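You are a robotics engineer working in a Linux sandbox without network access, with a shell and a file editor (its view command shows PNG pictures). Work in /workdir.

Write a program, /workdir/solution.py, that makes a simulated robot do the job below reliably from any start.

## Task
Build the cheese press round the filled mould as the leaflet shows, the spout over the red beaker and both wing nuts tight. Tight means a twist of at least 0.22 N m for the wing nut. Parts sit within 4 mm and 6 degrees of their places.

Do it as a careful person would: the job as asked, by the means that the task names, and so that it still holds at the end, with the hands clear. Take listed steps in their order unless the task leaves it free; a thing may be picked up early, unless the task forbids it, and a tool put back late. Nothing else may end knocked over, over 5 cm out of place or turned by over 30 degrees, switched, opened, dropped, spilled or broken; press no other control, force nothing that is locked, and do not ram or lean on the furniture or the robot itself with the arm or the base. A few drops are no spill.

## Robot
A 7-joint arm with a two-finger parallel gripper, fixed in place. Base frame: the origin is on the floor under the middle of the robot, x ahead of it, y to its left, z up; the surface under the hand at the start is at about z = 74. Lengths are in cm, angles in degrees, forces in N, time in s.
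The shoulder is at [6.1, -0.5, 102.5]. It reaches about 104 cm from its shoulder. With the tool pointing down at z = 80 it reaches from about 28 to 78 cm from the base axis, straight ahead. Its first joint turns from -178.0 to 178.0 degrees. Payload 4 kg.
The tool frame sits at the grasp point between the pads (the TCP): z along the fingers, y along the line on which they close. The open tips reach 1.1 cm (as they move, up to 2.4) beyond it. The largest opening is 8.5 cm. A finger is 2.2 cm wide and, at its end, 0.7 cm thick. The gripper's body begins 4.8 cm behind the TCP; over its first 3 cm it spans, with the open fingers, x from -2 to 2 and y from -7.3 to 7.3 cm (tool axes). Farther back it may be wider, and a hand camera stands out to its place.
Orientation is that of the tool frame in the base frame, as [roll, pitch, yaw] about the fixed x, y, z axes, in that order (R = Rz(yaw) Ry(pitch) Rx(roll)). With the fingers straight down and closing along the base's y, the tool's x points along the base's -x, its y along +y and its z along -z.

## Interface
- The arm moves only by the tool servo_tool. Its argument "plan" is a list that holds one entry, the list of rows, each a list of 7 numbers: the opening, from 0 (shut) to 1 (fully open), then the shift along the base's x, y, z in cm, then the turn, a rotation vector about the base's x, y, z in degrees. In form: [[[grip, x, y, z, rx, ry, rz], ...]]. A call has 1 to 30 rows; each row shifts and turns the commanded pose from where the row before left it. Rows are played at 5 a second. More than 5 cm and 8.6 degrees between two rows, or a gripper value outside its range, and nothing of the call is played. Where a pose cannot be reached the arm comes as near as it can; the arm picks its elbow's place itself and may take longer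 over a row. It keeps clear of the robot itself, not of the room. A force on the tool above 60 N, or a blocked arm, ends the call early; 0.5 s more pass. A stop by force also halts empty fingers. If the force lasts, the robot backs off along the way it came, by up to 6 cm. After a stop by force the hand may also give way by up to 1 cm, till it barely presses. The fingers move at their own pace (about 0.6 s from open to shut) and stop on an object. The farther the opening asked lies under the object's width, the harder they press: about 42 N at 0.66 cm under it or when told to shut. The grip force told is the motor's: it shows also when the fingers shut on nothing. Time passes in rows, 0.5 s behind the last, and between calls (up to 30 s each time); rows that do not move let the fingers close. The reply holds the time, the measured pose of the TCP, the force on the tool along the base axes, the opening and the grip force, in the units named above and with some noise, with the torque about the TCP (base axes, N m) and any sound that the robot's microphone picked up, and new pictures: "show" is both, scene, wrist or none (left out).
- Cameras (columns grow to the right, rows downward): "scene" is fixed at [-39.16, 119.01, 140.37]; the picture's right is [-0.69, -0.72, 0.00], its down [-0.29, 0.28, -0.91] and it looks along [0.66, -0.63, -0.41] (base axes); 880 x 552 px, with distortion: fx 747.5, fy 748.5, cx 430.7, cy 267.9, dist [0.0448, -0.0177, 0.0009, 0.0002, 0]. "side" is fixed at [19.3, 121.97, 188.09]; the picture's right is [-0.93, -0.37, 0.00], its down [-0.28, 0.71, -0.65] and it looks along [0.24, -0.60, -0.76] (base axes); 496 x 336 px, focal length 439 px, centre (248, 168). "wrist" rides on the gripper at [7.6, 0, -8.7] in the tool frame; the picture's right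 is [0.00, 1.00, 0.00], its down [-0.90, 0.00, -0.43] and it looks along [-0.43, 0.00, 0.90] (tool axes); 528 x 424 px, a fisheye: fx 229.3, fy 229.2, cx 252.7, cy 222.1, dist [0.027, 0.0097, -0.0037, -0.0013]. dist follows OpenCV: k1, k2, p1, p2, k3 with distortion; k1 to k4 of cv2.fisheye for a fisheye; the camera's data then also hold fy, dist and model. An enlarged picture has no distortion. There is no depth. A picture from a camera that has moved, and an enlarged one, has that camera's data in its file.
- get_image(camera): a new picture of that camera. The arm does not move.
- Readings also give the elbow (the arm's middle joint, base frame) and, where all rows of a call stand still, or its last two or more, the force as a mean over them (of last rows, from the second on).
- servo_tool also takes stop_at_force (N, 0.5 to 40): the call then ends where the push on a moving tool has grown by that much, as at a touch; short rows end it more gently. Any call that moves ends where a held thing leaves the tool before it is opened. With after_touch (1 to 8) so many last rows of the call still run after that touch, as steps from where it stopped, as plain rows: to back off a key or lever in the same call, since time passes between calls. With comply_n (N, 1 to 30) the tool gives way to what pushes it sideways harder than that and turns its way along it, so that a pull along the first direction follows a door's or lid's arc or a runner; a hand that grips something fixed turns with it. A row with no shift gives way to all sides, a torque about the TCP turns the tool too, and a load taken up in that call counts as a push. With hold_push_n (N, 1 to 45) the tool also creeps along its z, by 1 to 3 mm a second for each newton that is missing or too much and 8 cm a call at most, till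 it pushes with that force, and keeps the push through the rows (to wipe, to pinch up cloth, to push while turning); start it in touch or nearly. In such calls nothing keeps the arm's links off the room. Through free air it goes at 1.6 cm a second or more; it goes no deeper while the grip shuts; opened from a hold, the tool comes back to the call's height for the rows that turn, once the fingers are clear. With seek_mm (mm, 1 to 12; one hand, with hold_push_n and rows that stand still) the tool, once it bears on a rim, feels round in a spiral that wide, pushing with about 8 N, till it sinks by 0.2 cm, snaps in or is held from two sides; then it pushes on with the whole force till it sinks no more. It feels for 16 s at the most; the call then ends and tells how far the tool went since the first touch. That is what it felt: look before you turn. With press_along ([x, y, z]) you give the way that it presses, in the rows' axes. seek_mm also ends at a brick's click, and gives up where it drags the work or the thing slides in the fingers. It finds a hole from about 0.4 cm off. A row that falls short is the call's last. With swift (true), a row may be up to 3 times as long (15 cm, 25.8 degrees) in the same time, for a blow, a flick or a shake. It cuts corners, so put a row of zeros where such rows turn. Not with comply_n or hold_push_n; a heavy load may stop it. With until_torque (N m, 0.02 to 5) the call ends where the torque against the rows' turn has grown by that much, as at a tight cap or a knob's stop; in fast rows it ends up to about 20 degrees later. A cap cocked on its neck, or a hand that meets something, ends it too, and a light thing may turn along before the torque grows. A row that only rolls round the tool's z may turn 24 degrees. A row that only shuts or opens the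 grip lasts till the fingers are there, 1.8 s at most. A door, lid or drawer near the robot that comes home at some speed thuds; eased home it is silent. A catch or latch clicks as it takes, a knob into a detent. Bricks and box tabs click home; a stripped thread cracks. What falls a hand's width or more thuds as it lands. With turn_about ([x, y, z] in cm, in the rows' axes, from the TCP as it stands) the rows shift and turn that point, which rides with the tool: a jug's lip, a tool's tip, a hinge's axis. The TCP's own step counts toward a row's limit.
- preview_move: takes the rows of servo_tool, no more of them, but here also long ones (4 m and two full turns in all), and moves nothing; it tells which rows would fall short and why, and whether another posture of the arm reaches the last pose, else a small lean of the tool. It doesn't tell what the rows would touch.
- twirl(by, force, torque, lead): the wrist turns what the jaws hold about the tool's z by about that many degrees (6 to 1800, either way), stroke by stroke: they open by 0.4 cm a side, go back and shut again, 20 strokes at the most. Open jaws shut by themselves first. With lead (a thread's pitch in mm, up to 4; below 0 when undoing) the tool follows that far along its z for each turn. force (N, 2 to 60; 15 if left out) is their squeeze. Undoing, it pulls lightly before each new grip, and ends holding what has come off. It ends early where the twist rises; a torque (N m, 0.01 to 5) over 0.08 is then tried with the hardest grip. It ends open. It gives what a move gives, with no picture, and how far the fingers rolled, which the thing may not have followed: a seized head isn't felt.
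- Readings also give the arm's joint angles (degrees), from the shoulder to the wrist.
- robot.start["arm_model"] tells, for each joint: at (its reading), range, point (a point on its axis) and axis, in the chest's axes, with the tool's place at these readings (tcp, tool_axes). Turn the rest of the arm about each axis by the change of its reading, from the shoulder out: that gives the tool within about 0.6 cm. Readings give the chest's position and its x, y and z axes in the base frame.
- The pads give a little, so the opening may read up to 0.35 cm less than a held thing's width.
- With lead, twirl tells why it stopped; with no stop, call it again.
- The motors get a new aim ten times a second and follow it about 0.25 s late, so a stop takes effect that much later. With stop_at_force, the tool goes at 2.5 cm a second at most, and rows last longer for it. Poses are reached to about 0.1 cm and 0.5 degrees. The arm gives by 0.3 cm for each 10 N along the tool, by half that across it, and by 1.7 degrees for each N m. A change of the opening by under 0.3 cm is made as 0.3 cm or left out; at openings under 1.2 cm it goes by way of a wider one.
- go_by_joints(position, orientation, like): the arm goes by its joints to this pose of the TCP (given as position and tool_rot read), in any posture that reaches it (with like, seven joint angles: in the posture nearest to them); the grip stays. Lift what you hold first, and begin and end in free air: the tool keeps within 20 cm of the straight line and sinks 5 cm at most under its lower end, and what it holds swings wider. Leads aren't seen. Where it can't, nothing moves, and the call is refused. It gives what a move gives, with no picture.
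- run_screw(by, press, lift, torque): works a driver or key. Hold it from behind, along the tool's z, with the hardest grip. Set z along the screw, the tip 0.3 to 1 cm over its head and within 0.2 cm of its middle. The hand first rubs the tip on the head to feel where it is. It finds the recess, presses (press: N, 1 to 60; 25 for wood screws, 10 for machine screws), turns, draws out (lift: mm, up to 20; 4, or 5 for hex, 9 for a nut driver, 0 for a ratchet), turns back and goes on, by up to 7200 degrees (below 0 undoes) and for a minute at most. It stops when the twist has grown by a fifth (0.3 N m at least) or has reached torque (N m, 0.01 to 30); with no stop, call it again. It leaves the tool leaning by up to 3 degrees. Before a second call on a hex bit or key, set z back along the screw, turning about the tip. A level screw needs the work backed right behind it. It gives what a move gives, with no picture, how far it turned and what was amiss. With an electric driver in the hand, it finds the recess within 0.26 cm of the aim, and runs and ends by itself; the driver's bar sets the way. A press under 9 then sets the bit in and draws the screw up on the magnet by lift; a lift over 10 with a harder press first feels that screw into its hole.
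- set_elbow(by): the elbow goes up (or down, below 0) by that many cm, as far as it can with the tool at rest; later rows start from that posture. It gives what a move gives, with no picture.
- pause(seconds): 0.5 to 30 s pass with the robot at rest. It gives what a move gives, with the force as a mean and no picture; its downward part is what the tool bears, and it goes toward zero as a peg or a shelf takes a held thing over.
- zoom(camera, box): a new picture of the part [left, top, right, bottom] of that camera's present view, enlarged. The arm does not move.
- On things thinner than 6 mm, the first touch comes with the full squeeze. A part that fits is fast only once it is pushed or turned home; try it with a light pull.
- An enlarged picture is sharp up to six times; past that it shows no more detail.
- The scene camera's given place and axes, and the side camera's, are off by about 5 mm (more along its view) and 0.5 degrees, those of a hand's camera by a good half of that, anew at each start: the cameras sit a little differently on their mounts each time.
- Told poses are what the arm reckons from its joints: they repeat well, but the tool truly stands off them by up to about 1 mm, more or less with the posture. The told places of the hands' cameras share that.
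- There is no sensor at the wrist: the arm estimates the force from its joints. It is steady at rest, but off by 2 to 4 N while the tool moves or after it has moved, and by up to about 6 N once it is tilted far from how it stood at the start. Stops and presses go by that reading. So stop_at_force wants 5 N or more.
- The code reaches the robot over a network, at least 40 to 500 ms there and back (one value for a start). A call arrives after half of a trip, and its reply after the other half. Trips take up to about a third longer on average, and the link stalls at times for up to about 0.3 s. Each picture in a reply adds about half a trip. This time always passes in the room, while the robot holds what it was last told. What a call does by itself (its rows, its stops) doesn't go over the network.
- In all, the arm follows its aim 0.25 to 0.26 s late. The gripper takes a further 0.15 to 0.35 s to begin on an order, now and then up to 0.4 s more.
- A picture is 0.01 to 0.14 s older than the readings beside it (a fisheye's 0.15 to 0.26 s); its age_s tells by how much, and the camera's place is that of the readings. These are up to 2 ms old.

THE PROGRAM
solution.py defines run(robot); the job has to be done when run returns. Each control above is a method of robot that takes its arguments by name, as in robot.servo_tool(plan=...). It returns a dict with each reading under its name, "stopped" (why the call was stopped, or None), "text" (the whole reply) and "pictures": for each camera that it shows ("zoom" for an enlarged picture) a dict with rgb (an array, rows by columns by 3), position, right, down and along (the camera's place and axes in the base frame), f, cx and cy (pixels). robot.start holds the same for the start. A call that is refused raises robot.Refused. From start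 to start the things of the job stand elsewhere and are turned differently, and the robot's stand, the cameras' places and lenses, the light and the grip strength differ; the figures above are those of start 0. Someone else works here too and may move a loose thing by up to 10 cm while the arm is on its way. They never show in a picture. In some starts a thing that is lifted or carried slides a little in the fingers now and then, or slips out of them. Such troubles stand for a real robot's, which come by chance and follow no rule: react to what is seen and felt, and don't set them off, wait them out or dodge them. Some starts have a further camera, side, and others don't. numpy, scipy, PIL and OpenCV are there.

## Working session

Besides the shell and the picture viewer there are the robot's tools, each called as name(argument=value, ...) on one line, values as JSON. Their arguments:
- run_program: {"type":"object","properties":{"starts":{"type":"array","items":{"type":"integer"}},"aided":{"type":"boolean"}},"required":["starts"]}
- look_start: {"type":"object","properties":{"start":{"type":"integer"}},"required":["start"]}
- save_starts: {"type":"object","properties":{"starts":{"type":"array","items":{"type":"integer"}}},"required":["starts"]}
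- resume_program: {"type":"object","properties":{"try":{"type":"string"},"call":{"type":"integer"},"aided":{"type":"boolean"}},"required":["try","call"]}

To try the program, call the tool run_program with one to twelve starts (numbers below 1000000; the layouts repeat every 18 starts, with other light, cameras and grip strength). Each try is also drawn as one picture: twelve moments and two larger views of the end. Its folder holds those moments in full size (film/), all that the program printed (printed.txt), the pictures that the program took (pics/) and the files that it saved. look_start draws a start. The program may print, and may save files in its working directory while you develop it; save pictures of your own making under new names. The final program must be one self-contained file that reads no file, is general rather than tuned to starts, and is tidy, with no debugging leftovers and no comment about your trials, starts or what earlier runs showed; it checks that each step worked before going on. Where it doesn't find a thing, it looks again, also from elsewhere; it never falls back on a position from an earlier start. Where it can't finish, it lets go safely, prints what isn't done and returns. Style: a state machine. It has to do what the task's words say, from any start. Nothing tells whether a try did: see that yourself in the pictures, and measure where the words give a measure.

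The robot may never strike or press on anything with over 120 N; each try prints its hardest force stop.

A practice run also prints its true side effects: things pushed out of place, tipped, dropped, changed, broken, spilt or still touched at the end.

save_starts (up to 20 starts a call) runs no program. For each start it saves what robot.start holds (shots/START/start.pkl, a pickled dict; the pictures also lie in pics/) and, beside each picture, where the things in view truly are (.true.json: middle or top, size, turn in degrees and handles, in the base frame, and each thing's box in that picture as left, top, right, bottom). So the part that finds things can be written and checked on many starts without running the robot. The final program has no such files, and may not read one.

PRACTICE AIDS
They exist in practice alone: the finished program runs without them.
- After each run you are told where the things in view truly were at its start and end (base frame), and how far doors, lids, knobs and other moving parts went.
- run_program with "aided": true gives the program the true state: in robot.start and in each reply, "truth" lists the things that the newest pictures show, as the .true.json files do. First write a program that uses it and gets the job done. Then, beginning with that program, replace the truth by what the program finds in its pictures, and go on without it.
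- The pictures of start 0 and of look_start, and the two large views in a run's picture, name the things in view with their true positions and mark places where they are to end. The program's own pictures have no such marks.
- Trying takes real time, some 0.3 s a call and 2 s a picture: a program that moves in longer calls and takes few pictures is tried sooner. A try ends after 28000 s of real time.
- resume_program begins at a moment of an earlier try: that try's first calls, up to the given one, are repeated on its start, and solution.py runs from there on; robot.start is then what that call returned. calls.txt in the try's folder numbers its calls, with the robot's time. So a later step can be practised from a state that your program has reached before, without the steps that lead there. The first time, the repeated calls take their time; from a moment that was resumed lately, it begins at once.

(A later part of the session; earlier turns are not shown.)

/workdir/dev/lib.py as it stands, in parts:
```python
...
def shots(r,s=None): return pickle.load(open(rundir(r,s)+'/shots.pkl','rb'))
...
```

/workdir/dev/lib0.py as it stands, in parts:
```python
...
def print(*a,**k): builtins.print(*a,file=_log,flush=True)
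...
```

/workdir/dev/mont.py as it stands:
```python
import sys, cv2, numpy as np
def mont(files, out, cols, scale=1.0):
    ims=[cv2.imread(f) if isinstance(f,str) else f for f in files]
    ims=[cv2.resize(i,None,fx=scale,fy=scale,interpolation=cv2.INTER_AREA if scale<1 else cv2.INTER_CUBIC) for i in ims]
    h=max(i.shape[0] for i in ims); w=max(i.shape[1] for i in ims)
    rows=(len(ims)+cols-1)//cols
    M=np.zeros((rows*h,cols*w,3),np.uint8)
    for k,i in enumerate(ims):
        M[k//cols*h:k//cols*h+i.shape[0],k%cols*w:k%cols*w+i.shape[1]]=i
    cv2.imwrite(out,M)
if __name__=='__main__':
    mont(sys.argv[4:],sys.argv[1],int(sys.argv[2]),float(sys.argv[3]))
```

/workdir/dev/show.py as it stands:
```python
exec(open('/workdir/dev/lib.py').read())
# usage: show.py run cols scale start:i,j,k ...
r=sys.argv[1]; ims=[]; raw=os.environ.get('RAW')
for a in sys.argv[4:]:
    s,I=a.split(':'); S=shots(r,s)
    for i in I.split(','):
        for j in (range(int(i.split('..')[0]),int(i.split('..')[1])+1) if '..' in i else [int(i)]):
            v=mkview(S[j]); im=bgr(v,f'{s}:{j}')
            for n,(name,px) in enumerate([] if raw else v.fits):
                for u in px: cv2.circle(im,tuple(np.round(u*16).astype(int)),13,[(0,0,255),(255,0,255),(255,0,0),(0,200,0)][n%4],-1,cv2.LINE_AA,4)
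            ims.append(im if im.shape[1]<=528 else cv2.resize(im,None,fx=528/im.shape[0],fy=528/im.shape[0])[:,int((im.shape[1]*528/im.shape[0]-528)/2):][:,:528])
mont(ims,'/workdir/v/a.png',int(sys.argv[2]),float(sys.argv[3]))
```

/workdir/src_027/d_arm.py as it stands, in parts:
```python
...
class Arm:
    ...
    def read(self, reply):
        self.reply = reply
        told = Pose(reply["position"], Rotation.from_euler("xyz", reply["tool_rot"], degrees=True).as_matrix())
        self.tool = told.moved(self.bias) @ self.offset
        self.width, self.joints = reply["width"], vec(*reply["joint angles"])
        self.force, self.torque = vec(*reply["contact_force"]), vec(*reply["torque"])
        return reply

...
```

run_program(starts=[55,57,63,65,54,59,61,66,68,71,56,62])

```text
start 55: the program ran to its end; ended at 1814 s after 1258 calls; force stops 0; side effects: none; picture: runs/027_start55/film.png
truly, at the start (base frame, cm): cheese press base middle [66.2, 19.7, 85.6], turned -86.0 degrees; whey beaker middle [75.2, 62.7, 75.8], turned 137.0 degrees; whey pan middle [72.1, 44.2, 75.1], turned -90.0 degrees; draining plate middle [54.6, 58.5, 76.1], turned 91.0 degrees; filled cheese mould middle [54.7, 41.6, 77.3], turned -3.0 degrees; cheese follower middle [77.2, -15.9, 75.8], turned 76.0 degrees; pusher block middle [45.2, 35.0, 75.7], turned -102.0 degrees; pressure bar middle [61.8, 0.4, 74.9], turned -1.0 degrees; top bar middle [70.0, -6.2, 74.8], turned 0.0 degrees; gauge rod middle [55.5, -13.2, 79.4], turned -59.0 degrees; spring cup middle [66.8, -16.3, 74.6], turned -57.0 degrees; press spring middle [47.1, -8.6, 75.8], turned -31.0 degrees; thick washer middle [48.1, 29.3, 74.4], turned 101.0 degrees; spring cup middle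 [52.8, -23.0, 74.6], turned -169.0 degrees; press spring middle [65.6, -24.7, 75.8], turned -173.0 degrees; thick washer middle [44.6, -3.9, 74.4], turned 147.0 degrees
truly, at the end (base frame, cm): cheese press base middle [66.2, 19.8, 85.6], turned -86.0 degrees; whey beaker middle [57.8, 19.1, 76.7], turned 67.0 degrees; whey pan middle [68.1, 19.9, 79.4], turned -84.0 degrees; draining plate middle [69.9, 20.1, 80.7], turned -86.0 degrees; filled cheese mould middle [70.0, 20.2, 82.6], turned -13.0 degrees; cheese follower middle [70.0, 20.1, 85.3], turned 109.0 degrees; pusher block middle [70.0, 20.2, 86.4], turned -154.0 degrees; pressure bar middle [70.0, 20.0, 89.0], turned 94.0 degrees; top bar middle [70.0, 20.0, 94.6], turned 94.0 degrees; gauge rod middle [70.0, 20.1, 93.0], turned 7.0 degrees; spring cup middle [69.2, 30.0, 90.4], turned 9.0 degrees; press spring middle [70.6, 10.1, 92.0], turned -95.0 degrees; thick washer middle [69.2, 30.0, 95.7], turned 21.0 degrees; spring cup middle [70.7, 10.0, 90.5], turned 151.0 degrees; press spring middle [69.2, 29.9, 91.9], turned -149.0 degrees; thick washer middle [70.7, 10.0, 95.8], turned -109.0 degrees
The press is built; the wing nuts withstood 0.40 0.53 N m.

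start 57: the program ran to its end; ended at 1500 s after 804 calls; force stops 0; side effects: none; picture: runs/027_start57/film.png
truly, at the start (base frame, cm): cheese press base middle [67.6, 20.1, 85.6], turned -95.0 degrees; whey beaker middle [80.9, 61.6, 75.8], turned 172.0 degrees; whey pan middle [76.4, 46.0, 75.1], turned -108.0 degrees; draining plate middle [52.9, 68.8, 76.1], turned 159.0 degrees; filled cheese mould middle [52.7, 46.1, 77.3], turned 45.0 degrees; cheese follower middle [89.5, -11.4, 75.8], turned 171.0 degrees; pusher block middle [48.3, 22.8, 75.7], turned -7.0 degrees; pressure bar middle [59.8, -0.5, 74.9], turned -4.0 degrees; top bar middle [63.7, -32.0, 74.8], turned 101.0 degrees; gauge rod middle [61.7, -10.7, 79.4], turned -98.0 degrees; spring cup middle [45.1, -8.2, 74.6], turned 144.0 degrees; press spring middle [55.3, -35.3, 75.8], turned -66.0 degrees; thick washer middle [46.3, -17.1, 74.4], turned -51.0 degrees; spring cup middle [53.4, -18.7, 74.6], turned -163.0 degrees; press spring middle [76.6, -8.7, 75.8], turned -125.0 degrees; thick washer middle [75.4, -20.7, 74.4], turned -97.0 degrees
truly, at the end (base frame, cm): cheese press base middle [67.8, 20.2, 85.6], turned -95.0 degrees; whey beaker middle [59.6, 20.9, 76.7], turned 89.0 degrees; whey pan middle [69.9, 20.1, 79.4], turned -97.0 degrees; draining plate middle [71.7, 20.0, 80.7], turned 85.0 degrees; filled cheese mould middle [71.8, 20.0, 82.6], turned 26.0 degrees; cheese follower middle [71.8, 20.0, 85.3], turned -163.0 degrees; pusher block middle [71.8, 20.1, 86.4], turned 34.0 degrees; pressure bar middle [71.5, 19.8, 89.0], turned 85.0 degrees; top bar middle [71.5, 19.8, 94.6], turned -95.0 degrees; gauge rod middle [71.6, 19.9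, 93.0], turned -91.0 degrees; spring cup middle [70.6, 9.9, 90.5], turned 79.0 degrees; press spring middle [70.6, 9.9, 92.0], turned 31.0 degrees; thick washer middle [70.6, 9.9, 95.8], turned 58.0 degrees; spring cup middle [72.4, 29.8, 90.4], turned -51.0 degrees; press spring middle [72.4, 29.8, 91.9], turned -135.0 degrees; thick washer middle [72.3, 29.8, 95.7], turned -27.0 degrees
The press is built; the wing nuts withstood 0.66 0.63 N m.

start 63: the program ran to its end; ended at 1005 s after 1090 calls; force stops 0; side effects: none; picture: runs/027_start63/film.png
truly, at the start (base frame, cm): cheese press base middle [69.0, 14.1, 85.6], turned -88.0 degrees; whey beaker middle [66.1, 63.8, 75.8], turned -77.0 degrees; whey pan middle [71.2, 43.0, 75.1], turned -88.0 degrees; draining plate middle [48.1, 53.8, 76.1], turned -122.0 degrees; filled cheese mould middle [50.4, 35.4, 77.3], turned -83.0 degrees; cheese follower middle [92.3, -22.4, 75.8], turned 104.0 degrees; pusher block middle [48.5, 4.7, 75.7], turned 150.0 degrees; pressure bar middle [61.3, -4.7, 74.9], turned 3.0 degrees; top bar middle [66.5, -11.4, 74.8], turned 1.0 degrees; gauge rod middle [68.1, -20.7, 79.4], turned -118.0 degrees; spring cup middle [74.0, -34.4, 74.6], turned -48.0 degrees; press spring middle [49.1, -18.1, 75.8], turned -18.0 degrees; thick washer middle [50.4, -12.0, 74.4], turned 97.0 degrees; spring cup middle [65.4, -29.3, 74.6], turned -23.0 degrees; press spring middle [51.4, -27.8, 75.8], turned -177.0 degrees; thick washer middle [55.7, -26.4, 74.4], turned -126.0 degrees
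truly, at the end (base frame, cm): cheese press base middle [69.0, 14.1, 85.6], turned -88.0 degrees; whey beaker middle [60.6, 13.8, 76.7], turned -136.0 degrees; whey pan middle [71.0, 14.1, 79.4], turned -87.0 degrees; draining plate middle [72.9, 14.2, 80.8], turned 91.0 degrees; filled cheese mould middle [73.0, 14.2, 82.7], turned -96.0 degrees; cheese follower middle [72.9, 14.2, 85.4], turned 107.0 degrees; pusher block middle [73.0, 14.2, 86.5], turned -116.0 degrees; pressure bar middle [72.8, 14.1, 89.1], turned 92.0 degrees; top bar middle [66.5, -11.4, 74.8], turned 1.0 degrees; gauge rod middle [68.1, -20.7, 79.4], turned -118.0 degrees; spring cup middle [72.5, 24.2, 90.6], turned -17.0 degrees; press spring middle [49.1, -18.1, 75.8], turned -18.0 degrees; thick washer middle [50.4, -12.0, 74.4], turned 97.0 degrees; spring cup middle [73.0, 4.2, 90.6], turned -37.0 degrees; press spring middle [53.4, -28.2, 75.1], turned -96.0 degrees; thick washer middle [55.7, -26.4, 74.4], turned -126.0 degrees
Not done: spring, spring, top bar, washer, washer, wing nut, wing nut, gauge rod - the last trouble: the spring is not in its place

start 65: the program ran to its end; ended at 1533 s after 912 calls; force stops 0; side effects: none; picture: runs/027_start65/film.png
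truly, at the start (base frame, cm): cheese press base middle [66.7, 25.0, 85.6], turned -86.0 degrees; whey beaker middle [79.8, 66.2, 75.8], turned 20.0 degrees; whey pan middle [71.3, 50.6, 75.1], turned -86.0 degrees; draining plate middle [60.1, 73.7, 76.1], turned -100.0 degrees; filled cheese mould middle [53.1, 48.3, 77.3], turned 36.0 degrees; cheese follower middle [82.7, -18.3, 75.8], turned 154.0 degrees; pusher block middle [48.2, 35.6, 75.7], turned -26.0 degrees; pressure bar middle [73.9, 5.7, 74.9], turned -1.0 degrees; top bar middle [63.0, -1.8, 74.8], turned -3.0 degrees; gauge rod middle [53.2, -9.0, 79.4], turned -100.0 degrees; spring cup middle [48.8, 12.7, 74.6], turned 80.0 degrees; press spring middle [72.5, -25.6, 75.8], turned -163.0 degrees; thick washer middle [69.2, -11.3, 74.4], turned 139.0 degrees; spring cup middle [64.3, -21.5, 74.6], turned -59.0 degrees; press spring middle [55.3, 4.8, 75.8], turned 156.0 degrees; thick washer middle [78.6, -8.0, 74.4], turned -62.0 degrees
truly, at the end (base frame, cm): cheese press base middle [66.8, 25.0, 85.6], turned -86.0 degrees; whey beaker middle [58.4, 24.3, 76.7], turned -54.0 degrees; whey pan middle [68.7, 25.2, 79.4], turned -85.0 degrees; draining plate middle [70.4, 25.4, 80.7], turned 94.0 degrees; filled cheese mould middle [70.5, 25.5, 82.6], turned 26.0 degrees; cheese follower middle [70.5, 25.5, 85.3], turned -170.0 degrees; pusher block middle [70.4, 25.5, 86.4], turned -30.0 degrees; pressure bar middle [70.5, 25.3, 89.0], turned 94.0 degrees; top bar middle [70.5, 25.2, 94.6], turned 94.0 degrees; gauge rod middle [70.5, 25.3, 93.0], turned -29.0 degrees; spring cup middle [71.3, 15.3, 90.5], turned 12.0 degrees; press spring middle [69.8, 35.1, 91.9], turned -134.0 degrees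; thick washer middle [71.2, 15.3, 95.8], turned 142.0 degrees; spring cup middle [69.8, 35.2, 90.4], turned -50.0 degrees; press spring middle [71.2, 15.4, 92.0], turned -117.0 degrees; thick washer middle [69.7, 35.2, 95.7], turned 0.0 degrees
The press is built; the wing nuts withstood 0.34 0.29 N m.

start 54: the program ran to its end; ended at 1408 s after 845 calls; force stops 0; side effects: none; picture: runs/027_start54/film.png
truly, at the start (base frame, cm): cheese press base middle [60.7, 25.0, 85.6], turned -90.0 degrees; whey beaker middle [69.4, 65.6, 75.8], turned 132.0 degrees; whey pan middle [66.9, 49.0, 75.1], turned -101.0 degrees; draining plate middle [48.8, 71.6, 76.1], turned 101.0 degrees; filled cheese mould middle [47.0, 49.7, 77.3], turned -81.0 degrees; cheese follower middle [76.9, -19.0, 75.8], turned 71.0 degrees; pusher block middle [44.0, 37.8, 75.7], turned -153.0 degrees; pressure bar middle [70.8, 5.7, 74.9], turned 3.0 degrees; top bar middle [62.7, -0.7, 74.8], turned 0.0 degrees; gauge rod middle [64.2, -10.9, 79.4], turned -57.0 degrees; spring cup middle [52.1, -27.1, 74.6], turned 26.0 degrees; press spring middle [78.3, -1.4, 75.8], turned 45.0 degrees; thick washer middle [48.6, 6.5, 74.4], turned 59.0 degrees; spring cup middle [42.0, 0.5, 74.6], turned 151.0 degrees; press spring middle [54.2, -12.3, 75.8], turned 55.0 degrees; thick washer middle [41.7, 15.7, 74.4], turned 171.0 degrees
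truly, at the end (base frame, cm): cheese press base middle [60.9, 25.0, 85.6], turned -90.0 degrees; whey beaker middle [52.5, 25.0, 76.7], turned 71.0 degrees; whey pan middle [62.9, 24.9, 79.4], turned -89.0 degrees; draining plate middle [64.7, 24.8, 80.7], turned 90.0 degrees; filled cheese mould middle [64.7, 24.8, 82.6], turned -112.0 degrees; cheese follower middle [64.7, 24.8, 85.3], turned 87.0 degrees; pusher block middle [64.7, 24.8, 86.4], turned 163.0 degrees; pressure bar middle [64.6, 25.1, 89.0], turned 90.0 degrees; top bar middle [64.6, 25.0, 94.6], turned 90.0 degrees; gauge rod middle [64.6, 25.1, 93.0], turned -24.0 degrees; spring cup middle [64.6, 35.0, 90.4], turned 26.0 degrees; press spring middle [64.6, 35.0, 91.9], turned 110.0 degrees; thick washer middle [64.5, 35.1, 95.7], turned 152.0 degrees; spring cup middle [64.6, 15.0, 90.5], turned 77.0 degrees; press spring middle [64.6, 15.0, 92.0], turned 162.0 degrees; thick washer middle [64.6, 15.0, 95.8], turned -112.0 degrees
The press is built; the wing nuts withstood 0.57 0.48 N m.

start 59: the program ran to its end; ended at 1280 s after 800 calls; force stops 0; side effects: none; picture: runs/027_start59/film.png
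truly, at the start (base frame, cm): cheese press base middle [67.0, 16.8, 85.6], turned -178.0 degrees; whey beaker middle [75.9, 56.7, 75.8], turned 156.0 degrees; whey pan middle [64.4, 38.9, 75.1], turned -89.0 degrees; draining plate middle [58.3, 60.6, 76.1], turned -12.0 degrees; filled cheese mould middle [47.8, 42.2, 77.3], turned -89.0 degrees; cheese follower middle [81.6, -29.8, 75.8], turned -14.0 degrees; pusher block middle [47.2, 21.6, 75.7], turned -64.0 degrees; pressure bar middle [58.5, -3.1, 74.9], turned -4.0 degrees; top bar middle [59.0, -12.6, 74.8], turned -1.0 degrees; gauge rod middle [61.1, -19.2, 79.4], turned -93.0 degrees; spring cup middle [62.6, -38.1, 74.6], turned -54.0 degrees; press spring middle [78.9, -14.5, 75.8], turned -174.0 degrees; thick washer middle [41.0, -21.5, 74.4], turned 58.0 degrees; spring cup middle [61.0, -27.5, 74.6], turned 2.0 degrees; press spring middle [40.9, -39.8, 75.8], turned -102.0 degrees; thick washer middle [45.8, -18.3, 74.4], turned -86.0 degrees
truly, at the end (base frame, cm): cheese press base middle [66.9, 16.8, 85.6], turned -178.0 degrees; whey beaker middle [66.6, 25.1, 76.7], turned -144.0 degrees; whey pan middle [67.1, 14.8, 79.4], turned -178.0 degrees; draining plate middle [67.2, 13.1, 80.7], turned 2.0 degrees; filled cheese mould middle [67.2, 13.1, 82.6], turned -116.0 degrees; cheese follower middle [67.2, 13.1, 85.3], turned 77.0 degrees; pusher block middle [67.2, 13.1, 86.4], turned -137.0 degrees; pressure bar middle [67.0, 13.0, 89.0], turned 2.0 degrees; top bar middle [67.1, 13.1, 94.6], turned 2.0 degrees; gauge rod middle [67.1, 13.1, 93.0], turned -46.0 degrees; spring cup middle [77.1, 13.4, 90.4], turned -37.0 degrees; press spring middle [77.0, 13.5, 91.9], turned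 -122.0 degrees; thick washer middle [57.1, 12.8, 95.8], turned -161.0 degrees; spring cup middle [57.1, 12.7, 90.5], turned 5.0 degrees; press spring middle [57.2, 12.8, 92.0], turned 26.0 degrees; thick washer middle [77.1, 13.5, 95.7], turned 39.0 degrees
The press is built; the wing nuts withstood 0.59 0.68 N m.

start 61: the program ran to its end; ended at 1387 s after 864 calls; force stops 0; side effects: none; picture: runs/027_start61/film.png
truly, at the start (base frame, cm): cheese press base middle [62.9, 19.5, 85.6], turned -92.0 degrees; whey beaker middle [70.8, 59.9, 75.8], turned 3.0 degrees; whey pan middle [65.4, 43.8, 75.1], turned -90.0 degrees; draining plate middle [54.5, 66.6, 76.1], turned 71.0 degrees; filled cheese mould middle [47.8, 44.2, 77.3], turned 52.0 degrees; cheese follower middle [71.7, -25.1, 75.8], turned -63.0 degrees; pusher block middle [45.1, 27.9, 75.7], turned 118.0 degrees; pressure bar middle [59.9, -0.3, 74.9], turned 1.0 degrees; top bar middle [62.0, -7.7, 74.8], turned 2.0 degrees; gauge rod middle [59.3, -16.1, 79.4], turned -113.0 degrees; spring cup middle [41.4, 1.1, 74.6], turned 39.0 degrees; press spring middle [44.4, -12.9, 75.8], turned -43.0 degrees; thick washer middle [52.6, -15.9, 74.4], turned -78.0 degrees; spring cup middle [84.8, 2.9, 74.6], turned 38.0 degrees; press spring middle [50.4, -27.7, 75.8], turned -152.0 degrees; thick washer middle [39.3, -18.2, 74.4], turned 166.0 degrees
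truly, at the end (base frame, cm): cheese press base middle [63.0, 19.5, 85.6], turned -92.0 degrees; whey beaker middle [54.7, 19.7, 76.7], turned -58.0 degrees; whey pan middle [65.0, 19.5, 79.4], turned -91.0 degrees; draining plate middle [66.8, 19.5, 80.7], turned -91.0 degrees; filled cheese mould middle [66.9, 19.5, 82.6], turned 35.0 degrees; cheese follower middle [66.9, 19.5, 85.3], turned -34.0 degrees; pusher block middle [66.9, 19.6, 86.4], turned 40.0 degrees; pressure bar middle [66.7, 19.3, 89.0], turned 88.0 degrees; top bar middle [66.7, 19.4, 94.6], turned 88.0 degrees; gauge rod middle [66.7, 19.5, 93.0], turned -64.0 degrees; spring cup middle [66.3, 9.4, 90.5], turned 142.0 degrees; press spring middle [66.4, 9.4, 92.0], turned 77.0 degrees; thick washer middle [67.0, 29.4, 95.7], turned 1.0 degrees; spring cup middle [67.1, 29.3, 90.4], turned 68.0 degrees; press spring middle [67.0, 29.4, 91.9], turned -149.0 degrees; thick washer middle [66.3, 9.3, 95.8], turned 125.0 degrees
The press is built; the wing nuts withstood 0.54 0.55 N m.

start 66: the program ran to its end; ended at 1062 s after 715 calls; force stops 0; side effects: none; picture: runs/027_start66/film.png
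truly, at the start (base frame, cm): cheese press base middle [58.0, 28.8, 85.6], turned -86.0 degrees; whey beaker middle [65.9, 67.0, 75.8], turned 16.0 degrees; whey pan middle [62.4, 53.2, 75.1], turned -91.0 degrees; draining plate middle [50.2, 71.6, 76.1], turned -163.0 degrees; filled cheese mould middle [45.1, 53.0, 77.3], turned -88.0 degrees; cheese follower middle [69.5, -12.8, 75.8], turned -13.0 degrees; pusher block middle [37.2, 29.1, 75.7], turned -78.0 degrees; pressure bar middle [58.3, 10.6, 74.9], turned 1.0 degrees; top bar middle [54.6, 3.3, 74.8], turned 0.0 degrees; gauge rod middle [56.8, -4.5, 79.4], turned -107.0 degrees; spring cup middle [56.3, -18.6, 74.6], turned 20.0 degrees; press spring middle [46.8, -3.3, 75.8], turned 99.0 degrees; thick washer middle [42.1, -6.9, 74.4], turned 45.0 degrees; spring cup middle [45.3, -12.9, 74.6], turned 139.0 degrees; press spring middle [42.1, 9.8, 75.8], turned 157.0 degrees; thick washer middle [39.0, -16.2, 74.4], turned 168.0 degrees
truly, at the end (base frame, cm): cheese press base middle [58.0, 28.8, 85.6], turned -86.0 degrees; whey beaker middle [49.6, 28.2, 76.7], turned -41.0 degrees; whey pan middle [60.1, 29.0, 79.4], turned -84.0 degrees; draining plate middle [61.9, 29.2, 80.8], turned 94.0 degrees; filled cheese mould middle [62.0, 29.3, 82.7], turned -112.0 degrees; cheese follower middle [62.1, 29.3, 85.4], turned 50.0 degrees; pusher block middle [62.1, 29.3, 86.5], turned -165.0 degrees; pressure bar middle [61.8, 29.1, 89.1], turned 94.0 degrees; top bar middle [61.8, 29.1, 93.5], turned 94.0 degrees; gauge rod middle [56.8, -4.6, 79.4], turned -108.0 degrees; spring cup middle [61.1, 39.0, 91.0], turned 9.0 degrees; press spring middle [61.3, -0.7, 75.0], turned -119.0 degrees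; thick washer middle [61.1, 39.1, 93.8], turned 7.0 degrees; spring cup middle [62.4, 19.0, 90.3], turned -109.0 degrees; press spring middle [62.4, 18.8, 91.8], turned 78.0 degrees; thick washer middle [62.5, 19.1, 95.7], turned 117.0 degrees
Not done: wing nut, wing nut, gauge rod - the last trouble: the fingers missed the wing nut

start 68: the program ran to its end; ended at 1511 s after 793 calls; force stops 0; side effects: none; picture: runs/027_start68/film.png
truly, at the start (base frame, cm): cheese press base middle [56.6, 24.6, 85.6], turned -86.0 degrees; whey beaker middle [58.8, 64.0, 75.8], turned -9.0 degrees; whey pan middle [64.0, 51.3, 75.1], turned -93.0 degrees; draining plate middle [43.7, 69.4, 76.1], turned -54.0 degrees; filled cheese mould middle [40.6, 48.0, 77.3], turned -112.0 degrees; cheese follower middle [76.2, -14.8, 75.8], turned 105.0 degrees; pusher block middle [37.8, 28.3, 75.7], turned 119.0 degrees; pressure bar middle [56.5, 6.0, 74.9], turned 0.0 degrees; top bar middle [53.4, -0.6, 74.8], turned -179.0 degrees; gauge rod middle [60.0, -10.5, 79.4], turned -112.0 degrees; spring cup middle [34.8, -2.2, 74.6], turned -151.0 degrees; press spring middle [39.6, 6.7, 75.8], turned -114.0 degrees; thick washer middle [45.5, -9.2, 74.4], turned -135.0 degrees; spring cup middle [37.8, -23.7, 74.6], turned 126.0 degrees; press spring middle [44.0, -24.6, 75.8], turned -81.0 degrees; thick washer middle [47.1, -19.7, 74.4], turned 90.0 degrees
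truly, at the end (base frame, cm): cheese press base middle [56.6, 24.6, 85.6], turned -86.0 degrees; whey beaker middle [48.2, 24.0, 76.7], turned -66.0 degrees; whey pan middle [58.6, 24.8, 79.4], turned -85.0 degrees; draining plate middle [60.4, 25.0, 80.7], turned -86.0 degrees; filled cheese mould middle [60.5, 24.9, 82.6], turned -139.0 degrees; cheese follower middle [60.4, 25.0, 85.3], turned 139.0 degrees; pusher block middle [60.5, 25.0, 86.4], turned 17.0 degrees; pressure bar middle [60.4, 24.9, 89.0], turned 94.0 degrees; top bar middle [60.3, 24.8, 94.5], turned -86.0 degrees; gauge rod middle [60.2, 24.9, 93.0], turned -85.0 degrees; spring cup middle [61.0, 14.9, 90.5], turned 123.0 degrees; press spring middle [61.0, 15.0, 92.0], turned -12.0 degrees; thick washer middle [61.0, 15.0, 95.8], turned 176.0 degrees; spring cup middle [59.6, 34.8, 90.4], turned -79.0 degrees; press spring middle [59.6, 34.8, 91.9], turned -88.0 degrees; thick washer middle [59.6, 34.8, 95.7], turned 79.0 degrees
The press is built; the wing nuts withstood 0.84 0.91 N m.

start 71: the program ran to its end; ended at 1241 s after 1160 calls; force stops 0; side effects: none; picture: runs/027_start71/film.png
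truly, at the start (base frame, cm): cheese press base middle [62.0, 19.4, 85.6], turned -89.0 degrees; whey beaker middle [72.8, 65.7, 75.8], turned 177.0 degrees; whey pan middle [65.6, 43.4, 75.1], turned -81.0 degrees; draining plate middle [53.3, 69.0, 76.1], turned 94.0 degrees; filled cheese mould middle [45.5, 42.3, 77.3], turned -97.0 degrees; cheese follower middle [54.5, -32.7, 75.8], turned 134.0 degrees; pusher block middle [44.4, 29.0, 75.7], turned -60.0 degrees; pressure bar middle [58.5, 0.7, 74.9], turned -2.0 degrees; top bar middle [72.1, -6.6, 74.8], turned 176.0 degrees; gauge rod middle [61.5, -16.3, 79.4], turned -83.0 degrees; spring cup middle [47.3, -18.5, 74.6], turned -90.0 degrees; press spring middle [52.7, -11.0, 75.8], turned -83.0 degrees; thick washer middle [40.2, 0.6, 74.4], turned -137.0 degrees; spring cup middle [42.1, -27.0, 74.6], turned -147.0 degrees; press spring middle [80.8, -13.7, 75.8], turned 30.0 degrees; thick washer middle [67.5, -13.2, 74.4], turned 47.0 degrees
truly, at the end (base frame, cm): cheese press base middle [62.0, 19.4, 85.6], turned -89.0 degrees; whey beaker middle [53.6, 19.3, 76.7], turned 102.0 degrees; whey pan middle [64.0, 19.2, 79.4], turned -87.0 degrees; draining plate middle [65.8, 19.3, 80.8], turned 91.0 degrees; filled cheese mould middle [65.9, 19.3, 82.7], turned -124.0 degrees; cheese follower middle [65.9, 19.3, 85.4], turned -165.0 degrees; pusher block middle [65.9, 19.4, 86.5], turned -135.0 degrees; pressure bar middle [65.7, 19.5, 89.1], turned 91.0 degrees; top bar middle [65.8, 19.4, 94.7], turned -89.0 degrees; gauge rod middle [61.5, -16.3, 79.4], turned -83.0 degrees; spring cup middle [65.7, 29.4, 90.6], turned 47.0 degrees; press spring middle [65.9, 9.5, 92.1], turned -123.0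 degrees; thick washer middle [65.9, 9.4, 95.9], turned -22.0 degrees; spring cup middle [65.8, 9.5, 90.6], turned -27.0 degrees; press spring middle [65.6, 29.4, 92.1], turned 66.0 degrees; thick washer middle [65.7, 29.4, 95.9], turned 99.0 degrees
Not done: wing nut, wing nut, gauge rod - the last trouble: the wing nut does not sit on its rod as it should

start 56: the program ran to its end; ended at 1539 s after 859 calls; force stops 0; side effects: none; picture: runs/027_start56/film.png
truly, at the start (base frame, cm): cheese press base middle [68.6, 19.6, 85.6], turned -173.0 degrees; whey beaker middle [68.0, 67.8, 75.8], turned 55.0 degrees; whey pan middle [72.6, 50.1, 75.1], turned -64.0 degrees; draining plate middle [48.8, 64.2, 76.1], turned -135.0 degrees; filled cheese mould middle [49.9, 43.2, 77.3], turned -32.0 degrees; cheese follower middle [88.3, -12.5, 75.8], turned 0.0 degrees; pusher block middle [48.1, 6.9, 75.7], turned 90.0 degrees; pressure bar middle [59.8, 0.4, 74.9], turned 0.0 degrees; top bar middle [59.0, -5.5, 74.8], turned -1.0 degrees; gauge rod middle [58.5, -17.8, 79.4], turned -93.0 degrees; spring cup middle [72.7, -29.3, 74.6], turned 165.0 degrees; press spring middle [41.1, -5.0, 75.8], turned -86.0 degrees; thick washer middle [57.5, -11.6, 74.4], turned -42.0 degrees; spring cup middle [77.2, -12.7, 74.6], turned 158.0 degrees; press spring middle [48.3, -13.3, 75.8], turned -48.0 degrees; thick washer middle [50.2, -21.3, 74.4], turned 138.0 degrees
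truly, at the end (base frame, cm): cheese press base middle [68.6, 19.5, 85.6], turned -173.0 degrees; whey beaker middle [67.7, 27.8, 76.7], turned -59.0 degrees; whey pan middle [68.9, 17.6, 79.4], turned -174.0 degrees; draining plate middle [69.0, 16.0, 80.7], turned -174.0 degrees; filled cheese mould middle [69.0, 16.0, 82.6], turned -56.0 degrees; cheese follower middle [69.0, 16.1, 85.3], turned 51.0 degrees; pusher block middle [69.0, 16.1, 86.4], turned 9.0 degrees; pressure bar middle [69.0, 15.9, 89.0], turned 7.0 degrees; top bar middle [69.0, 15.8, 94.5], turned 7.0 degrees; gauge rod middle [69.0, 15.9, 93.0], turned -52.0 degrees; spring cup middle [79.0, 16.9, 90.4], turned 172.0 degrees; press spring middle [59.2, 14.6, 92.0], turned 33.0 degrees; thick washer middle [79.0, 17.0, 95.7], turned 41.0 degrees; spring cup middle [59.1, 14.7, 90.5], turned -180.0 degrees; press spring middle [78.9, 17.0, 91.9], turned 56.0 degrees; thick washer middle [59.1, 14.7, 95.8], turned -111.0 degrees
The press is built; the wing nuts withstood 0.28 0.41 N m.

start 62: the program ran to its end; ended at 724 s after 915 calls; force stops 0; side effects: none; picture: runs/027_start62/film.png
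truly, at the start (base frame, cm): cheese press base middle [45.6, 29.1, 85.6], turned -88.0 degrees; whey beaker middle [48.5, 65.6, 75.8], turned 70.0 degrees; whey pan middle [49.6, 52.6, 75.1], turned -85.0 degrees; draining plate middle [43.5, 80.9, 76.1], turned -31.0 degrees; filled cheese mould middle [31.2, 51.6, 77.3], turned 89.0 degrees; cheese follower middle [63.4, -11.1, 75.8], turned 104.0 degrees; pusher block middle [27.7, 61.9, 75.7], turned -159.0 degrees; pressure bar middle [46.5, 11.0, 74.9], turned 0.0 degrees; top bar middle [70.7, 12.1, 74.8], turned 96.0 degrees; gauge rod middle [44.0, -3.2, 79.4], turned -67.0 degrees; spring cup middle [54.9, -1.7, 74.6], turned 24.0 degrees; press spring middle [25.8, -5.4, 75.8], turned 62.0 degrees; thick washer middle [43.2, -19.5, 74.4], turned 48.0 degrees; spring cup middle [30.5, -13.6, 74.6], turned 160.0 degrees; press spring middle [31.1, -6.7, 75.8], turned -42.0 degrees; thick washer middle [26.0, -20.6, 74.4], turned 20.0 degrees
truly, at the end (base frame, cm): cheese press base middle [45.6, 29.1, 85.6], turned -88.0 degrees; whey beaker middle [37.1, 28.8, 76.7], turned -4.0 degrees; whey pan middle [47.6, 29.1, 79.4], turned -87.0 degrees; draining plate middle [49.4, 29.4, 80.8], turned -88.0 degrees; filled cheese mould middle [49.5, 29.4, 82.7], turned 47.0 degrees; cheese follower middle [49.4, 29.4, 85.4], turned 150.0 degrees; pusher block middle [27.7, 61.9, 75.7], turned -159.0 degrees; pressure bar middle [46.5, 11.0, 74.9], turned 0.0 degrees; top bar middle [70.7, 12.1, 74.8], turned 96.0 degrees; gauge rod middle [44.0, -3.2, 79.4], turned -67.0 degrees; spring cup middle [54.9, -1.7, 74.6], turned 24.0 degrees; press spring middle [25.8, -5.4, 75.8], turned 62.0 degrees;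 thick washer middle [43.2, -19.5, 74.4], turned 48.0 degrees; spring cup middle [30.5, -13.6, 74.6], turned 160.0 degrees; press spring middle [31.1, -6.7, 75.8], turned -42.0 degrees; thick washer middle [26.0, -20.6, 74.4], turned 20.0 degrees
Not done: follower, pusher, pressure bar, spring cup, spring cup, spring, spring, top bar, washer, washer, wing nut, wing nut, gauge rod - the last trouble: the follower is not in its place
```

```bash
cd /workdir; for s in 62 63 66 71; do echo "#### $s"; grep -a "STOP\|SETBACK\|INSPECT\|SEARCH" runs/027_start$s/log.txt | grep -av "torque grew" | cut -c1-130 | head -14; done; for s in 55 57 65 54 59 61 68 56; do echo "#### $s $(grep -ac REBEND runs/027_start$s/log.txt)"; grep -a "SETBACK\|INSPECT\|SEARCH\|UNCLEAR" runs/027_start$s/log.txt | cut -c1-110 | head -8; done
```

```text
#### 62
[217] INSPECT follower
[220] SETBACK the follower is not in its place
[280] SEARCH SEAT
[282] INSPECT follower
[283] SETBACK the follower is not in its place
[342] SEARCH SEAT
[345] INSPECT follower
[346] SETBACK the follower is not in its place
[405] SEARCH SEAT
[407] INSPECT follower
[408] SETBACK the follower is not in its place
[467] SEARCH SEAT
[470] INSPECT follower
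[471] SETBACK the follower is not in its place
#### 63
[210]   STOP stopped in row 5: the held thing left the tool; the commanded pose is now the measured one [] [ -9.5  74.1  18.   27.
[210] SETBACK the arm was stopped on its way: stopped in row 5: the held thing left the tool; the commanded pose is now the measur
[266] INSPECT follower
[437]   STOP stopped in row 6: the held thing left the tool; the commanded pose is now the measured one [] [-53.6  41.  -11.6 101.
[437] SETBACK the arm was stopped on its way: stopped in row 6: the held thing left the tool; the commanded pose is now the measur
[511] SEARCH SEAT
[514] INSPECT spring
[516] SETBACK the spring is not in its place
[580] SEARCH SEAT
[583] INSPECT spring
[584] SETBACK the spring is not in its place
[648] SEARCH SEAT
[652] INSPECT spring
[653] SETBACK the spring is not in its place
#### 66
[431]   STOP stopped in row 12: the held thing left the tool; the commanded pose is now the measured one [] [ 22.8  23.  -10.7  99
[431] SETBACK the arm was stopped on its way: stopped in row 12: the held thing left the tool; the commanded pose is now the measu
[511] SEARCH SEAT
[516] INSPECT spring
[698]   STOP stopped in row 6: the held thing left the tool; the commanded pose is now the measured one [] [  89.7   79.    18.6  
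[713] SETBACK the wing nut is not where it was
[755]   STOP stopped in row 6: the held thing left the tool; the commanded pose is now the measured one [] [  88.9   70.8   15.1  
[755] SETBACK the arm was stopped on its way: stopped in row 6: the held thing left the tool; the commanded pose is now the measur
[796] SETBACK the fingers missed the wing nut
[838] SETBACK the fingers missed the wing nut
[880] SETBACK the fingers missed the wing nut
[920] SETBACK the fingers missed the wing nut
[962] SETBACK the fingers missed the wing nut
[1004] SETBACK the fingers missed the wing nut
#### 71
[223] SETBACK the fingers missed the follower
[680]   STOP stopped in row 7: the held thing left the tool; the commanded pose is now the measured one [] [-15.2  37.5   5.3  79.
[680] SETBACK the arm was stopped on its way: stopped in row 7: the held thing left the tool; the commanded pose is now the measur
[752] SEARCH SEAT
[755] SETBACK the wing nut does not sit on its rod as it should
[819] SEARCH SEAT
[823] SETBACK the wing nut does not sit on its rod as it should
[887] SEARCH SEAT
[891] SETBACK the wing nut does not sit on its rod as it should
[958] SEARCH SEAT
[961] SETBACK the wing nut does not sit on its rod as it should
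[1028] SEARCH SEAT
[1031] SETBACK the wing nut does not sit on its rod as it should
[1095] SEARCH SEAT
#### 55 1
[585] SETBACK the arm was stopped on its way: stopped in row 15: the held thing left the tool; the commanded p
[617] SETBACK the fingers missed the wing nut
[683] SETBACK the fingers missed the wing nut
[848] SETBACK the fingers missed the wing nut
[888] SETBACK the fingers missed the wing nut
[925] SETBACK the fingers missed the wing nut
[962] SETBACK the fingers missed the wing nut
[1030] SETBACK the fingers missed the wing nut
#### 57 1
[124] SETBACK the pan is not where it was
#### 65 0
[384] SETBACK the spring cup is not where it was
#### 54 0
[178] SETBACK the arm was stopped on its way: stopped in row 6: the held thing left the tool; the commanded po
[265] SETBACK the fingers missed the follower
#### 59 1
[199] SETBACK the fingers missed the follower
[230] SETBACK the follower is not where it was
#### 61 0
[233] SETBACK the mould is not where it was
#### 68 2
[333] SETBACK the arm was stopped on its way: stopped in row 5: the held thing left the tool; the commanded po
[721] SETBACK the arm was stopped on its way: stopped in row 3: the held thing left the tool; the commanded po
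#### 56 0
[120] SETBACK the arm was stopped on its way: stopped in row 6: the held thing left the tool; the commanded po
[194] INSPECT pan
[392] SETBACK the pressure bar does not go into its place
[683] SETBACK the arm was stopped on its way: stopped in row 9: the held thing left the tool; the commanded po
```

```bash
cd /workdir; sed -i 's/xxxx//' dev/dbg.py; grep -a "follower" runs/027_start62/log.txt | grep -a "fit" | cut -c1-120 | head -12; grep -a "fit examine" runs/027_*/log.txt | grep -a "follower" | cut -c10-120 | head -30; grep -a "examine spring \|found spring \|== spring c[^u]" runs/027_start6[36]/log.txt | cut -c10-130 | head -24
```

```text
[191]   fit approach follower #73 sup 0.97 [ 63.34 -11.06  74.07] yaw -14.26 lean 0.0
[200]   fit measure_held follower #74 sup 0.93 [ 63.41 -11.06  78.06] yaw -14.30 lean 0.2
[200]   fit measure_held follower #74 sup 0.92 [ 63.41 -11.06  78.06] yaw -14.30 lean 0.2
[206]   fit measure_held follower #75 sup 0.89 [45.02 26.57 87.33] yaw 31.40 lean 0.3
[206]   fit measure_held follower #75 sup 0.88 [45.02 26.57 87.32] yaw 31.40 lean 0.5
[217]   fit examine follower #78 sup 0.69 [49.84 29.76 83.77] yaw 31.49 lean 0.3
[220]   fit examine follower #79 sup 0.35 [49.7  29.09 83.61] yaw 31.48 lean 0.0
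[283]   fit examine follower #151 sup 0.32 [49.71 29.03 83.61] yaw -88.35 lean 0.1
[346]   fit examine follower #223 sup 0.48 [49.74 29.03 83.64] yaw -88.90 lean 0.2
[408]   fit examine follower #294 sup 0.35 [49.7  29.02 83.6 ] yaw -88.51 lean 0.0
[471]   fit examine follower #365 sup 0.37 [49.7  29.05 83.62] yaw -88.37 lean 0.1
[533]   fit examine follower #436 sup 0.36 [49.7  29.04 83.6 ] yaw -88.50 lean 0.1
start54/log.txt:[341]   fit examine follower #146 sup 0.61 [64.9  25.32 83.84] yaw 0.39 lean 0.2
start55/log.txt:[234]   fit examine follower #68 sup 0.45 [70.33 20.28 83.66] yaw 18.91 lean 0.2
start56/log.txt:[308]   fit examine follower #102 sup 0.79 [69.15 16.13 83.41] yaw 44.34 lean 0.2
start57/log.txt:[335]   fit examine follower #118 sup 1.00 [71.73 20.11 83.83] yaw 24.21 lean 0.2
start59/log.txt:[290]   fit examine follower #129 sup 0.96 [67.31 13.04 83.51] yaw 77.26 lean 0.0
start61/log.txt:[363]   fit examine follower #171 sup 0.96 [67.09 19.49 83.71] yaw 13.06 lean 0.4
start62/log.txt:[217]   fit examine follower #78 sup 0.69 [49.84 29.76 83.77] yaw 31.49 lean 0.3
start62/log.txt:[220]   fit examine follower #79 sup 0.35 [49.7  29.09 83.61] yaw 31.48 lean 0.0
start62/log.txt:[283]   fit examine follower #151 sup 0.32 [49.71 29.03 83.61] yaw -88.35 lean 0.1
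start62/log.txt:[346]   fit examine follower #223 sup 0.48 [49.74 29.03 83.64] yaw -88.90 lean 0.2
start62/log.txt:[408]   fit examine follower #294 sup 0.35 [49.7  29.02 83.6 ] yaw -88.51 lean 0.0
start62/log.txt:[471]   fit examine follower #365 sup 0.37 [49.7  29.05 83.62] yaw -88.37 lean 0.1
start62/log.txt:[533]   fit examine follower #436 sup 0.36 [49.7  29.04 83.6 ] yaw -88.50 lean 0.1
start62/log.txt:[596]   fit examine follower #508 sup 0.42 [49.74 29.03 83.59] yaw -88.44 lean 0.1
start62/log.txt:[660]   fit examine follower #580 sup 0.39 [49.72 29.02 83.6 ] yaw -88.53 lean 0.0
start62/log.txt:[723]   fit examine follower #652 sup 0.33 [49.71 29.03 83.6 ] yaw -88.32 lean 0.1
start63/log.txt:[266]   fit examine follower #92 sup 0.00 [73.18 14.05 83.58] yaw -13.32 lean 0.0
start63/log.txt:[269]   fit examine follower #93 sup 0.65 [72.9  14.18 83.59] yaw -13.32 lean 0.2
start65/log.txt:[264]   fit examine follower #71 sup 0.97 [70.44 25.73 83.59] yaw 18.87 lean 0.4
start66/log.txt:[241]   fit examine follower #68 sup 0.86 [62.17 29.46 83.72] yaw 33.86 lean 0.3
start68/log.txt:[278]   fit examine follower #82 sup 0.59 [60.59 24.94 83.43] yaw 17.64 lean 0.2
start71/log.txt:[292]   fit examine follower #100 sup 0.83 [65.97 19.46 83.53] yaw 15.62 lean 0.2
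start63/log.txt:[11]   found spring [ 51.39 -27.83  74.  ] yaw -3 lean 0 #5
start63/log.txt:[11]   found spring [ 49.11 -18.15  74.  ] yaw -1 lean 0 #6
start63/log.txt:[11]   found spring cup [ 65.48 -29.47  74.  ] yaw -0 lean 0 #11
start63/log.txt:[11]   found spring cup [ 74.04 -34.58  74.  ] yaw -1 lean 0 #16
start63/log.txt:[223]   found spring [ 49.06 -18.1   73.97] yaw -3 lean 0 #67
start63/log.txt:[223]   found spring cup [ 65.41 -29.33  73.97] yaw -0 lean 0 #71
start63/log.txt:[223]   found spring cup [ 73.96 -34.41  73.97] yaw 0 lean 0 #72
start63/log.txt:[231]   found spring [ 51.38 -27.7   73.97] yaw -4 lean 0 #81
start63/log.txt:[383]   fit examine spring cup #111 sup 0.96 [72.46 24.13 89.9 ] yaw 16.56 lean 0.0
start63/log.txt:[420]   fit examine spring cup #117 sup 0.96 [72.98  4.22 89.93] yaw 1.58 lean 0.1
start63/log.txt:[420] == spring cost 1.0 tilt 26 az 26->17 [-0.54  0.    3.96]
start63/log.txt:[451]   found spring [ 49.05 -18.07  73.97] yaw 1 lean 0 #124
start63/log.txt:[516]   fit examine spring #201 sup 0.48 [71.87 23.92 90.22] yaw -88.39 lean 0.4
start63/log.txt:[528]   found spring [ 49.09 -18.07  73.97] yaw -1 lean 0 #212
start63/log.txt:[584]   fit examine spring #277 sup 0.46 [71.86 23.92 90.24] yaw -88.35 lean 0.4
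start63/log.txt:[597]   found spring [ 49.1  -18.06  73.97] yaw -1 lean 0 #288
start63/log.txt:[653]   fit examine spring #353 sup 0.45 [71.86 23.91 90.24] yaw -88.34 lean 0.2
start63/log.txt:[666]   found spring [ 49.1  -18.03  73.97] yaw -1 lean 0 #364
start63/log.txt:[721]   fit examine spring #428 sup 0.44 [71.86 23.9  90.22] yaw -88.34 lean 0.4
start63/log.txt:[734]   found spring [ 49.11 -18.07  73.97] yaw -1 lean 0 #439
start63/log.txt:[791]   fit examine spring #504 sup 0.48 [71.87 23.9  90.21] yaw -88.36 lean 0.3
start63/log.txt:[804]   found spring [ 49.09 -18.05  73.97] yaw -1 lean 0 #515
start63/log.txt:[862]   fit examine spring #580 sup 0.43 [71.87 23.92 90.22] yaw -88.36 lean 0.6
start63/log.txt:[875]   found spring [ 49.11 -18.06  73.97] yaw -1 lean 0 #591
```

```bash
cd /workdir; ls runs/027_start71/film | head -20; python3 - <<'EOF'
import cv2,glob,numpy as np
ims=[]
for s in (63,66,71):
    f=sorted(glob.glob(f'/workdir/runs/027_start{s}/film/*')); print(f[-3:]); 
im=cv2.imread('/workdir/runs/027_start71/film.png'); print(im.shape)
EOF
```

```text
00_0s.png
01_37s.png
02_88s.png
03_134s.png
04_188s.png
05_299s.png
06_424s.png
07_656s.png
08_771s.png
09_904s.png
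10_1117s.png
11_1241s.png
['/workdir/runs/027_start63/film/09_774s.png', '/workdir/runs/027_start63/film/10_906s.png', '/workdir/runs/027_start63/film/11_1005s.png']
['/workdir/runs/027_start66/film/09_790s.png', '/workdir/runs/027_start66/film/10_922s.png', '/workdir/runs/027_start66/film/11_1062s.png']
['/workdir/runs/027_start71/film/09_904s.png', '/workdir/runs/027_start71/film/10_1117s.png', '/workdir/runs/027_start71/film/11_1241s.png']
(1000, 1280, 3)
```

```bash
cd /workdir; python3 - <<'EOF'
exec(open('/workdir/dev/lib.py').read())
for s,t0,t1 in ((63,437,512),(66,431,517),(71,680,756),(55,585,690)):
    S=shots(27,s); print(s,[(i,c['who'].split('/')[-2 if 'close' in c['who'] else -1][:4]) for i,c in enumerate(S) if t0<c['t']<t1][:16])
EOF
grep -a -B8 "^\[680\]   STOP" runs/027_start71/log.txt | cut -c1-150;  grep -a -B6 "^\[431\]   STOP" runs/027_start66/log.txt | cut -c1-150; grep -a "examine spring " runs/027_start66/log.txt; python3 dev/show.py 027 3 0.6 62:77,78,79,151 63:92,93
```

```text
63 [(119, 'meas'), (120, 'scan'), (121, 'coll'), (122, 'coll'), (123, 'scan'), (124, 'coll'), (125, 'coll'), (126, 'coll'), (127, 'coll'), (128, 'coll'), (129, 'scan'), (130, 'coll'), (131, 'scan'), (132, 'coll'), (133, 'add'), (134, 'coll')]
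66 [(95, 'meas'), (96, 'scan'), (97, 'coll'), (98, 'coll'), (99, 'scan'), (100, 'coll'), (101, 'coll'), (102, 'coll'), (103, 'coll'), (104, 'scan'), (105, 'coll'), (106, 'add'), (107, 'scan'), (108, 'coll'), (109, 'scan'), (110, 'coll')]
71 [(160, 'meas'), (161, 'scan'), (162, 'coll'), (163, 'scan'), (164, 'coll'), (165, 'add'), (166, 'coll'), (167, 'scan'), (168, 'coll'), (169, 'scan'), (170, 'coll'), (171, 'scan'), (172, 'scan'), (173, 'scan'), (174, 'scan'), (175, 'scan')]
55 [(125, 'meas'), (126, 'scan'), (127, 'coll'), (128, 'add'), (129, 'coll'), (130, 'scan'), (131, 'scan'), (132, 'coll'), (133, 'coll'), (134, 'scan'), (135, 'scan'), (136, 'coll'), (137, 'scan'), (138, 'scan'), (139, 'scan'), (140, 'appr')]
[667]   fit approach wing nut #158 sup 0.63 [ 54.01 -31.1   73.92] yaw 149.56 lean 0.0
[667]   fit approach wing nut #158 sup 0.34 [ 53.99 -31.17  73.92] yaw 136.48 lean 0.0
[667]   fit approach wing nut #158 sup 0.35 [ 53.95 -31.15  73.92] yaw 163.48 lean 0.0
[673]   feel short 0.0 off mm [-0.01  0.35 -0.45] F [ 1.9 -1.1  2.3]
[674]   grip 3.5 4.45 33.8
[676]   fit measure_held wing nut #159 sup 0.69 [ 54.05 -31.    77.83] yaw 149.64 lean 0.2
[676]   fit measure_held wing nut #159 sup 0.69 [ 54.06 -30.98  77.75] yaw 149.67 lean 0.4
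[676]     held d [-0.01 -0.01  0.  ] [0.02 0.01 0.03]
[680]   STOP stopped in row 7: the held thing left the tool; the commanded pose is now the measured one [] [-15.2  37.5   5.3  79.2   3.5  58.7 -54.5]
[416]   fit approach spring #93 sup 0.84 [46.88 -3.26 74.  ] yaw -98.33 lean 0.0
[423]   feel short 0.0 off mm [-0.7  -0.09 -0.46] F [-0.2  0.7 -1.7]
[424]   grip 1.2 2.04 18.6
[426]   fit measure_held spring #94 sup 0.83 [46.84 -3.19 77.9 ] yaw -98.31 lean 0.9
[426]   fit measure_held spring #94 sup 0.88 [46.86 -3.21 78.  ] yaw -98.32 lean 0.8
[426]     held d [0.03 0.03 0.02] [ 0.25 -1.16  0.11]
[431]   STOP stopped in row 12: the held thing left the tool; the commanded pose is now the measured one [] [ 22.8  23.  -10.7  99.9  36.5  48.3 -79.8
[365]   fit examine spring cup #86 sup 0.94 [61.15 39.2  90.02] yaw 33.90 lean 0.0
[410]   fit examine spring cup #92 sup 0.96 [62.51 19.21 90.03] yaw 3.90 lean 0.0
[517]   fit examine spring #171 sup 0.55 [60.83 38.84 90.24] yaw -86.20 lean 0.1
[559]   fit examine spring #177 sup 0.86 [62.48 19.27 90.39] yaw 18.81 lean 0.1
```

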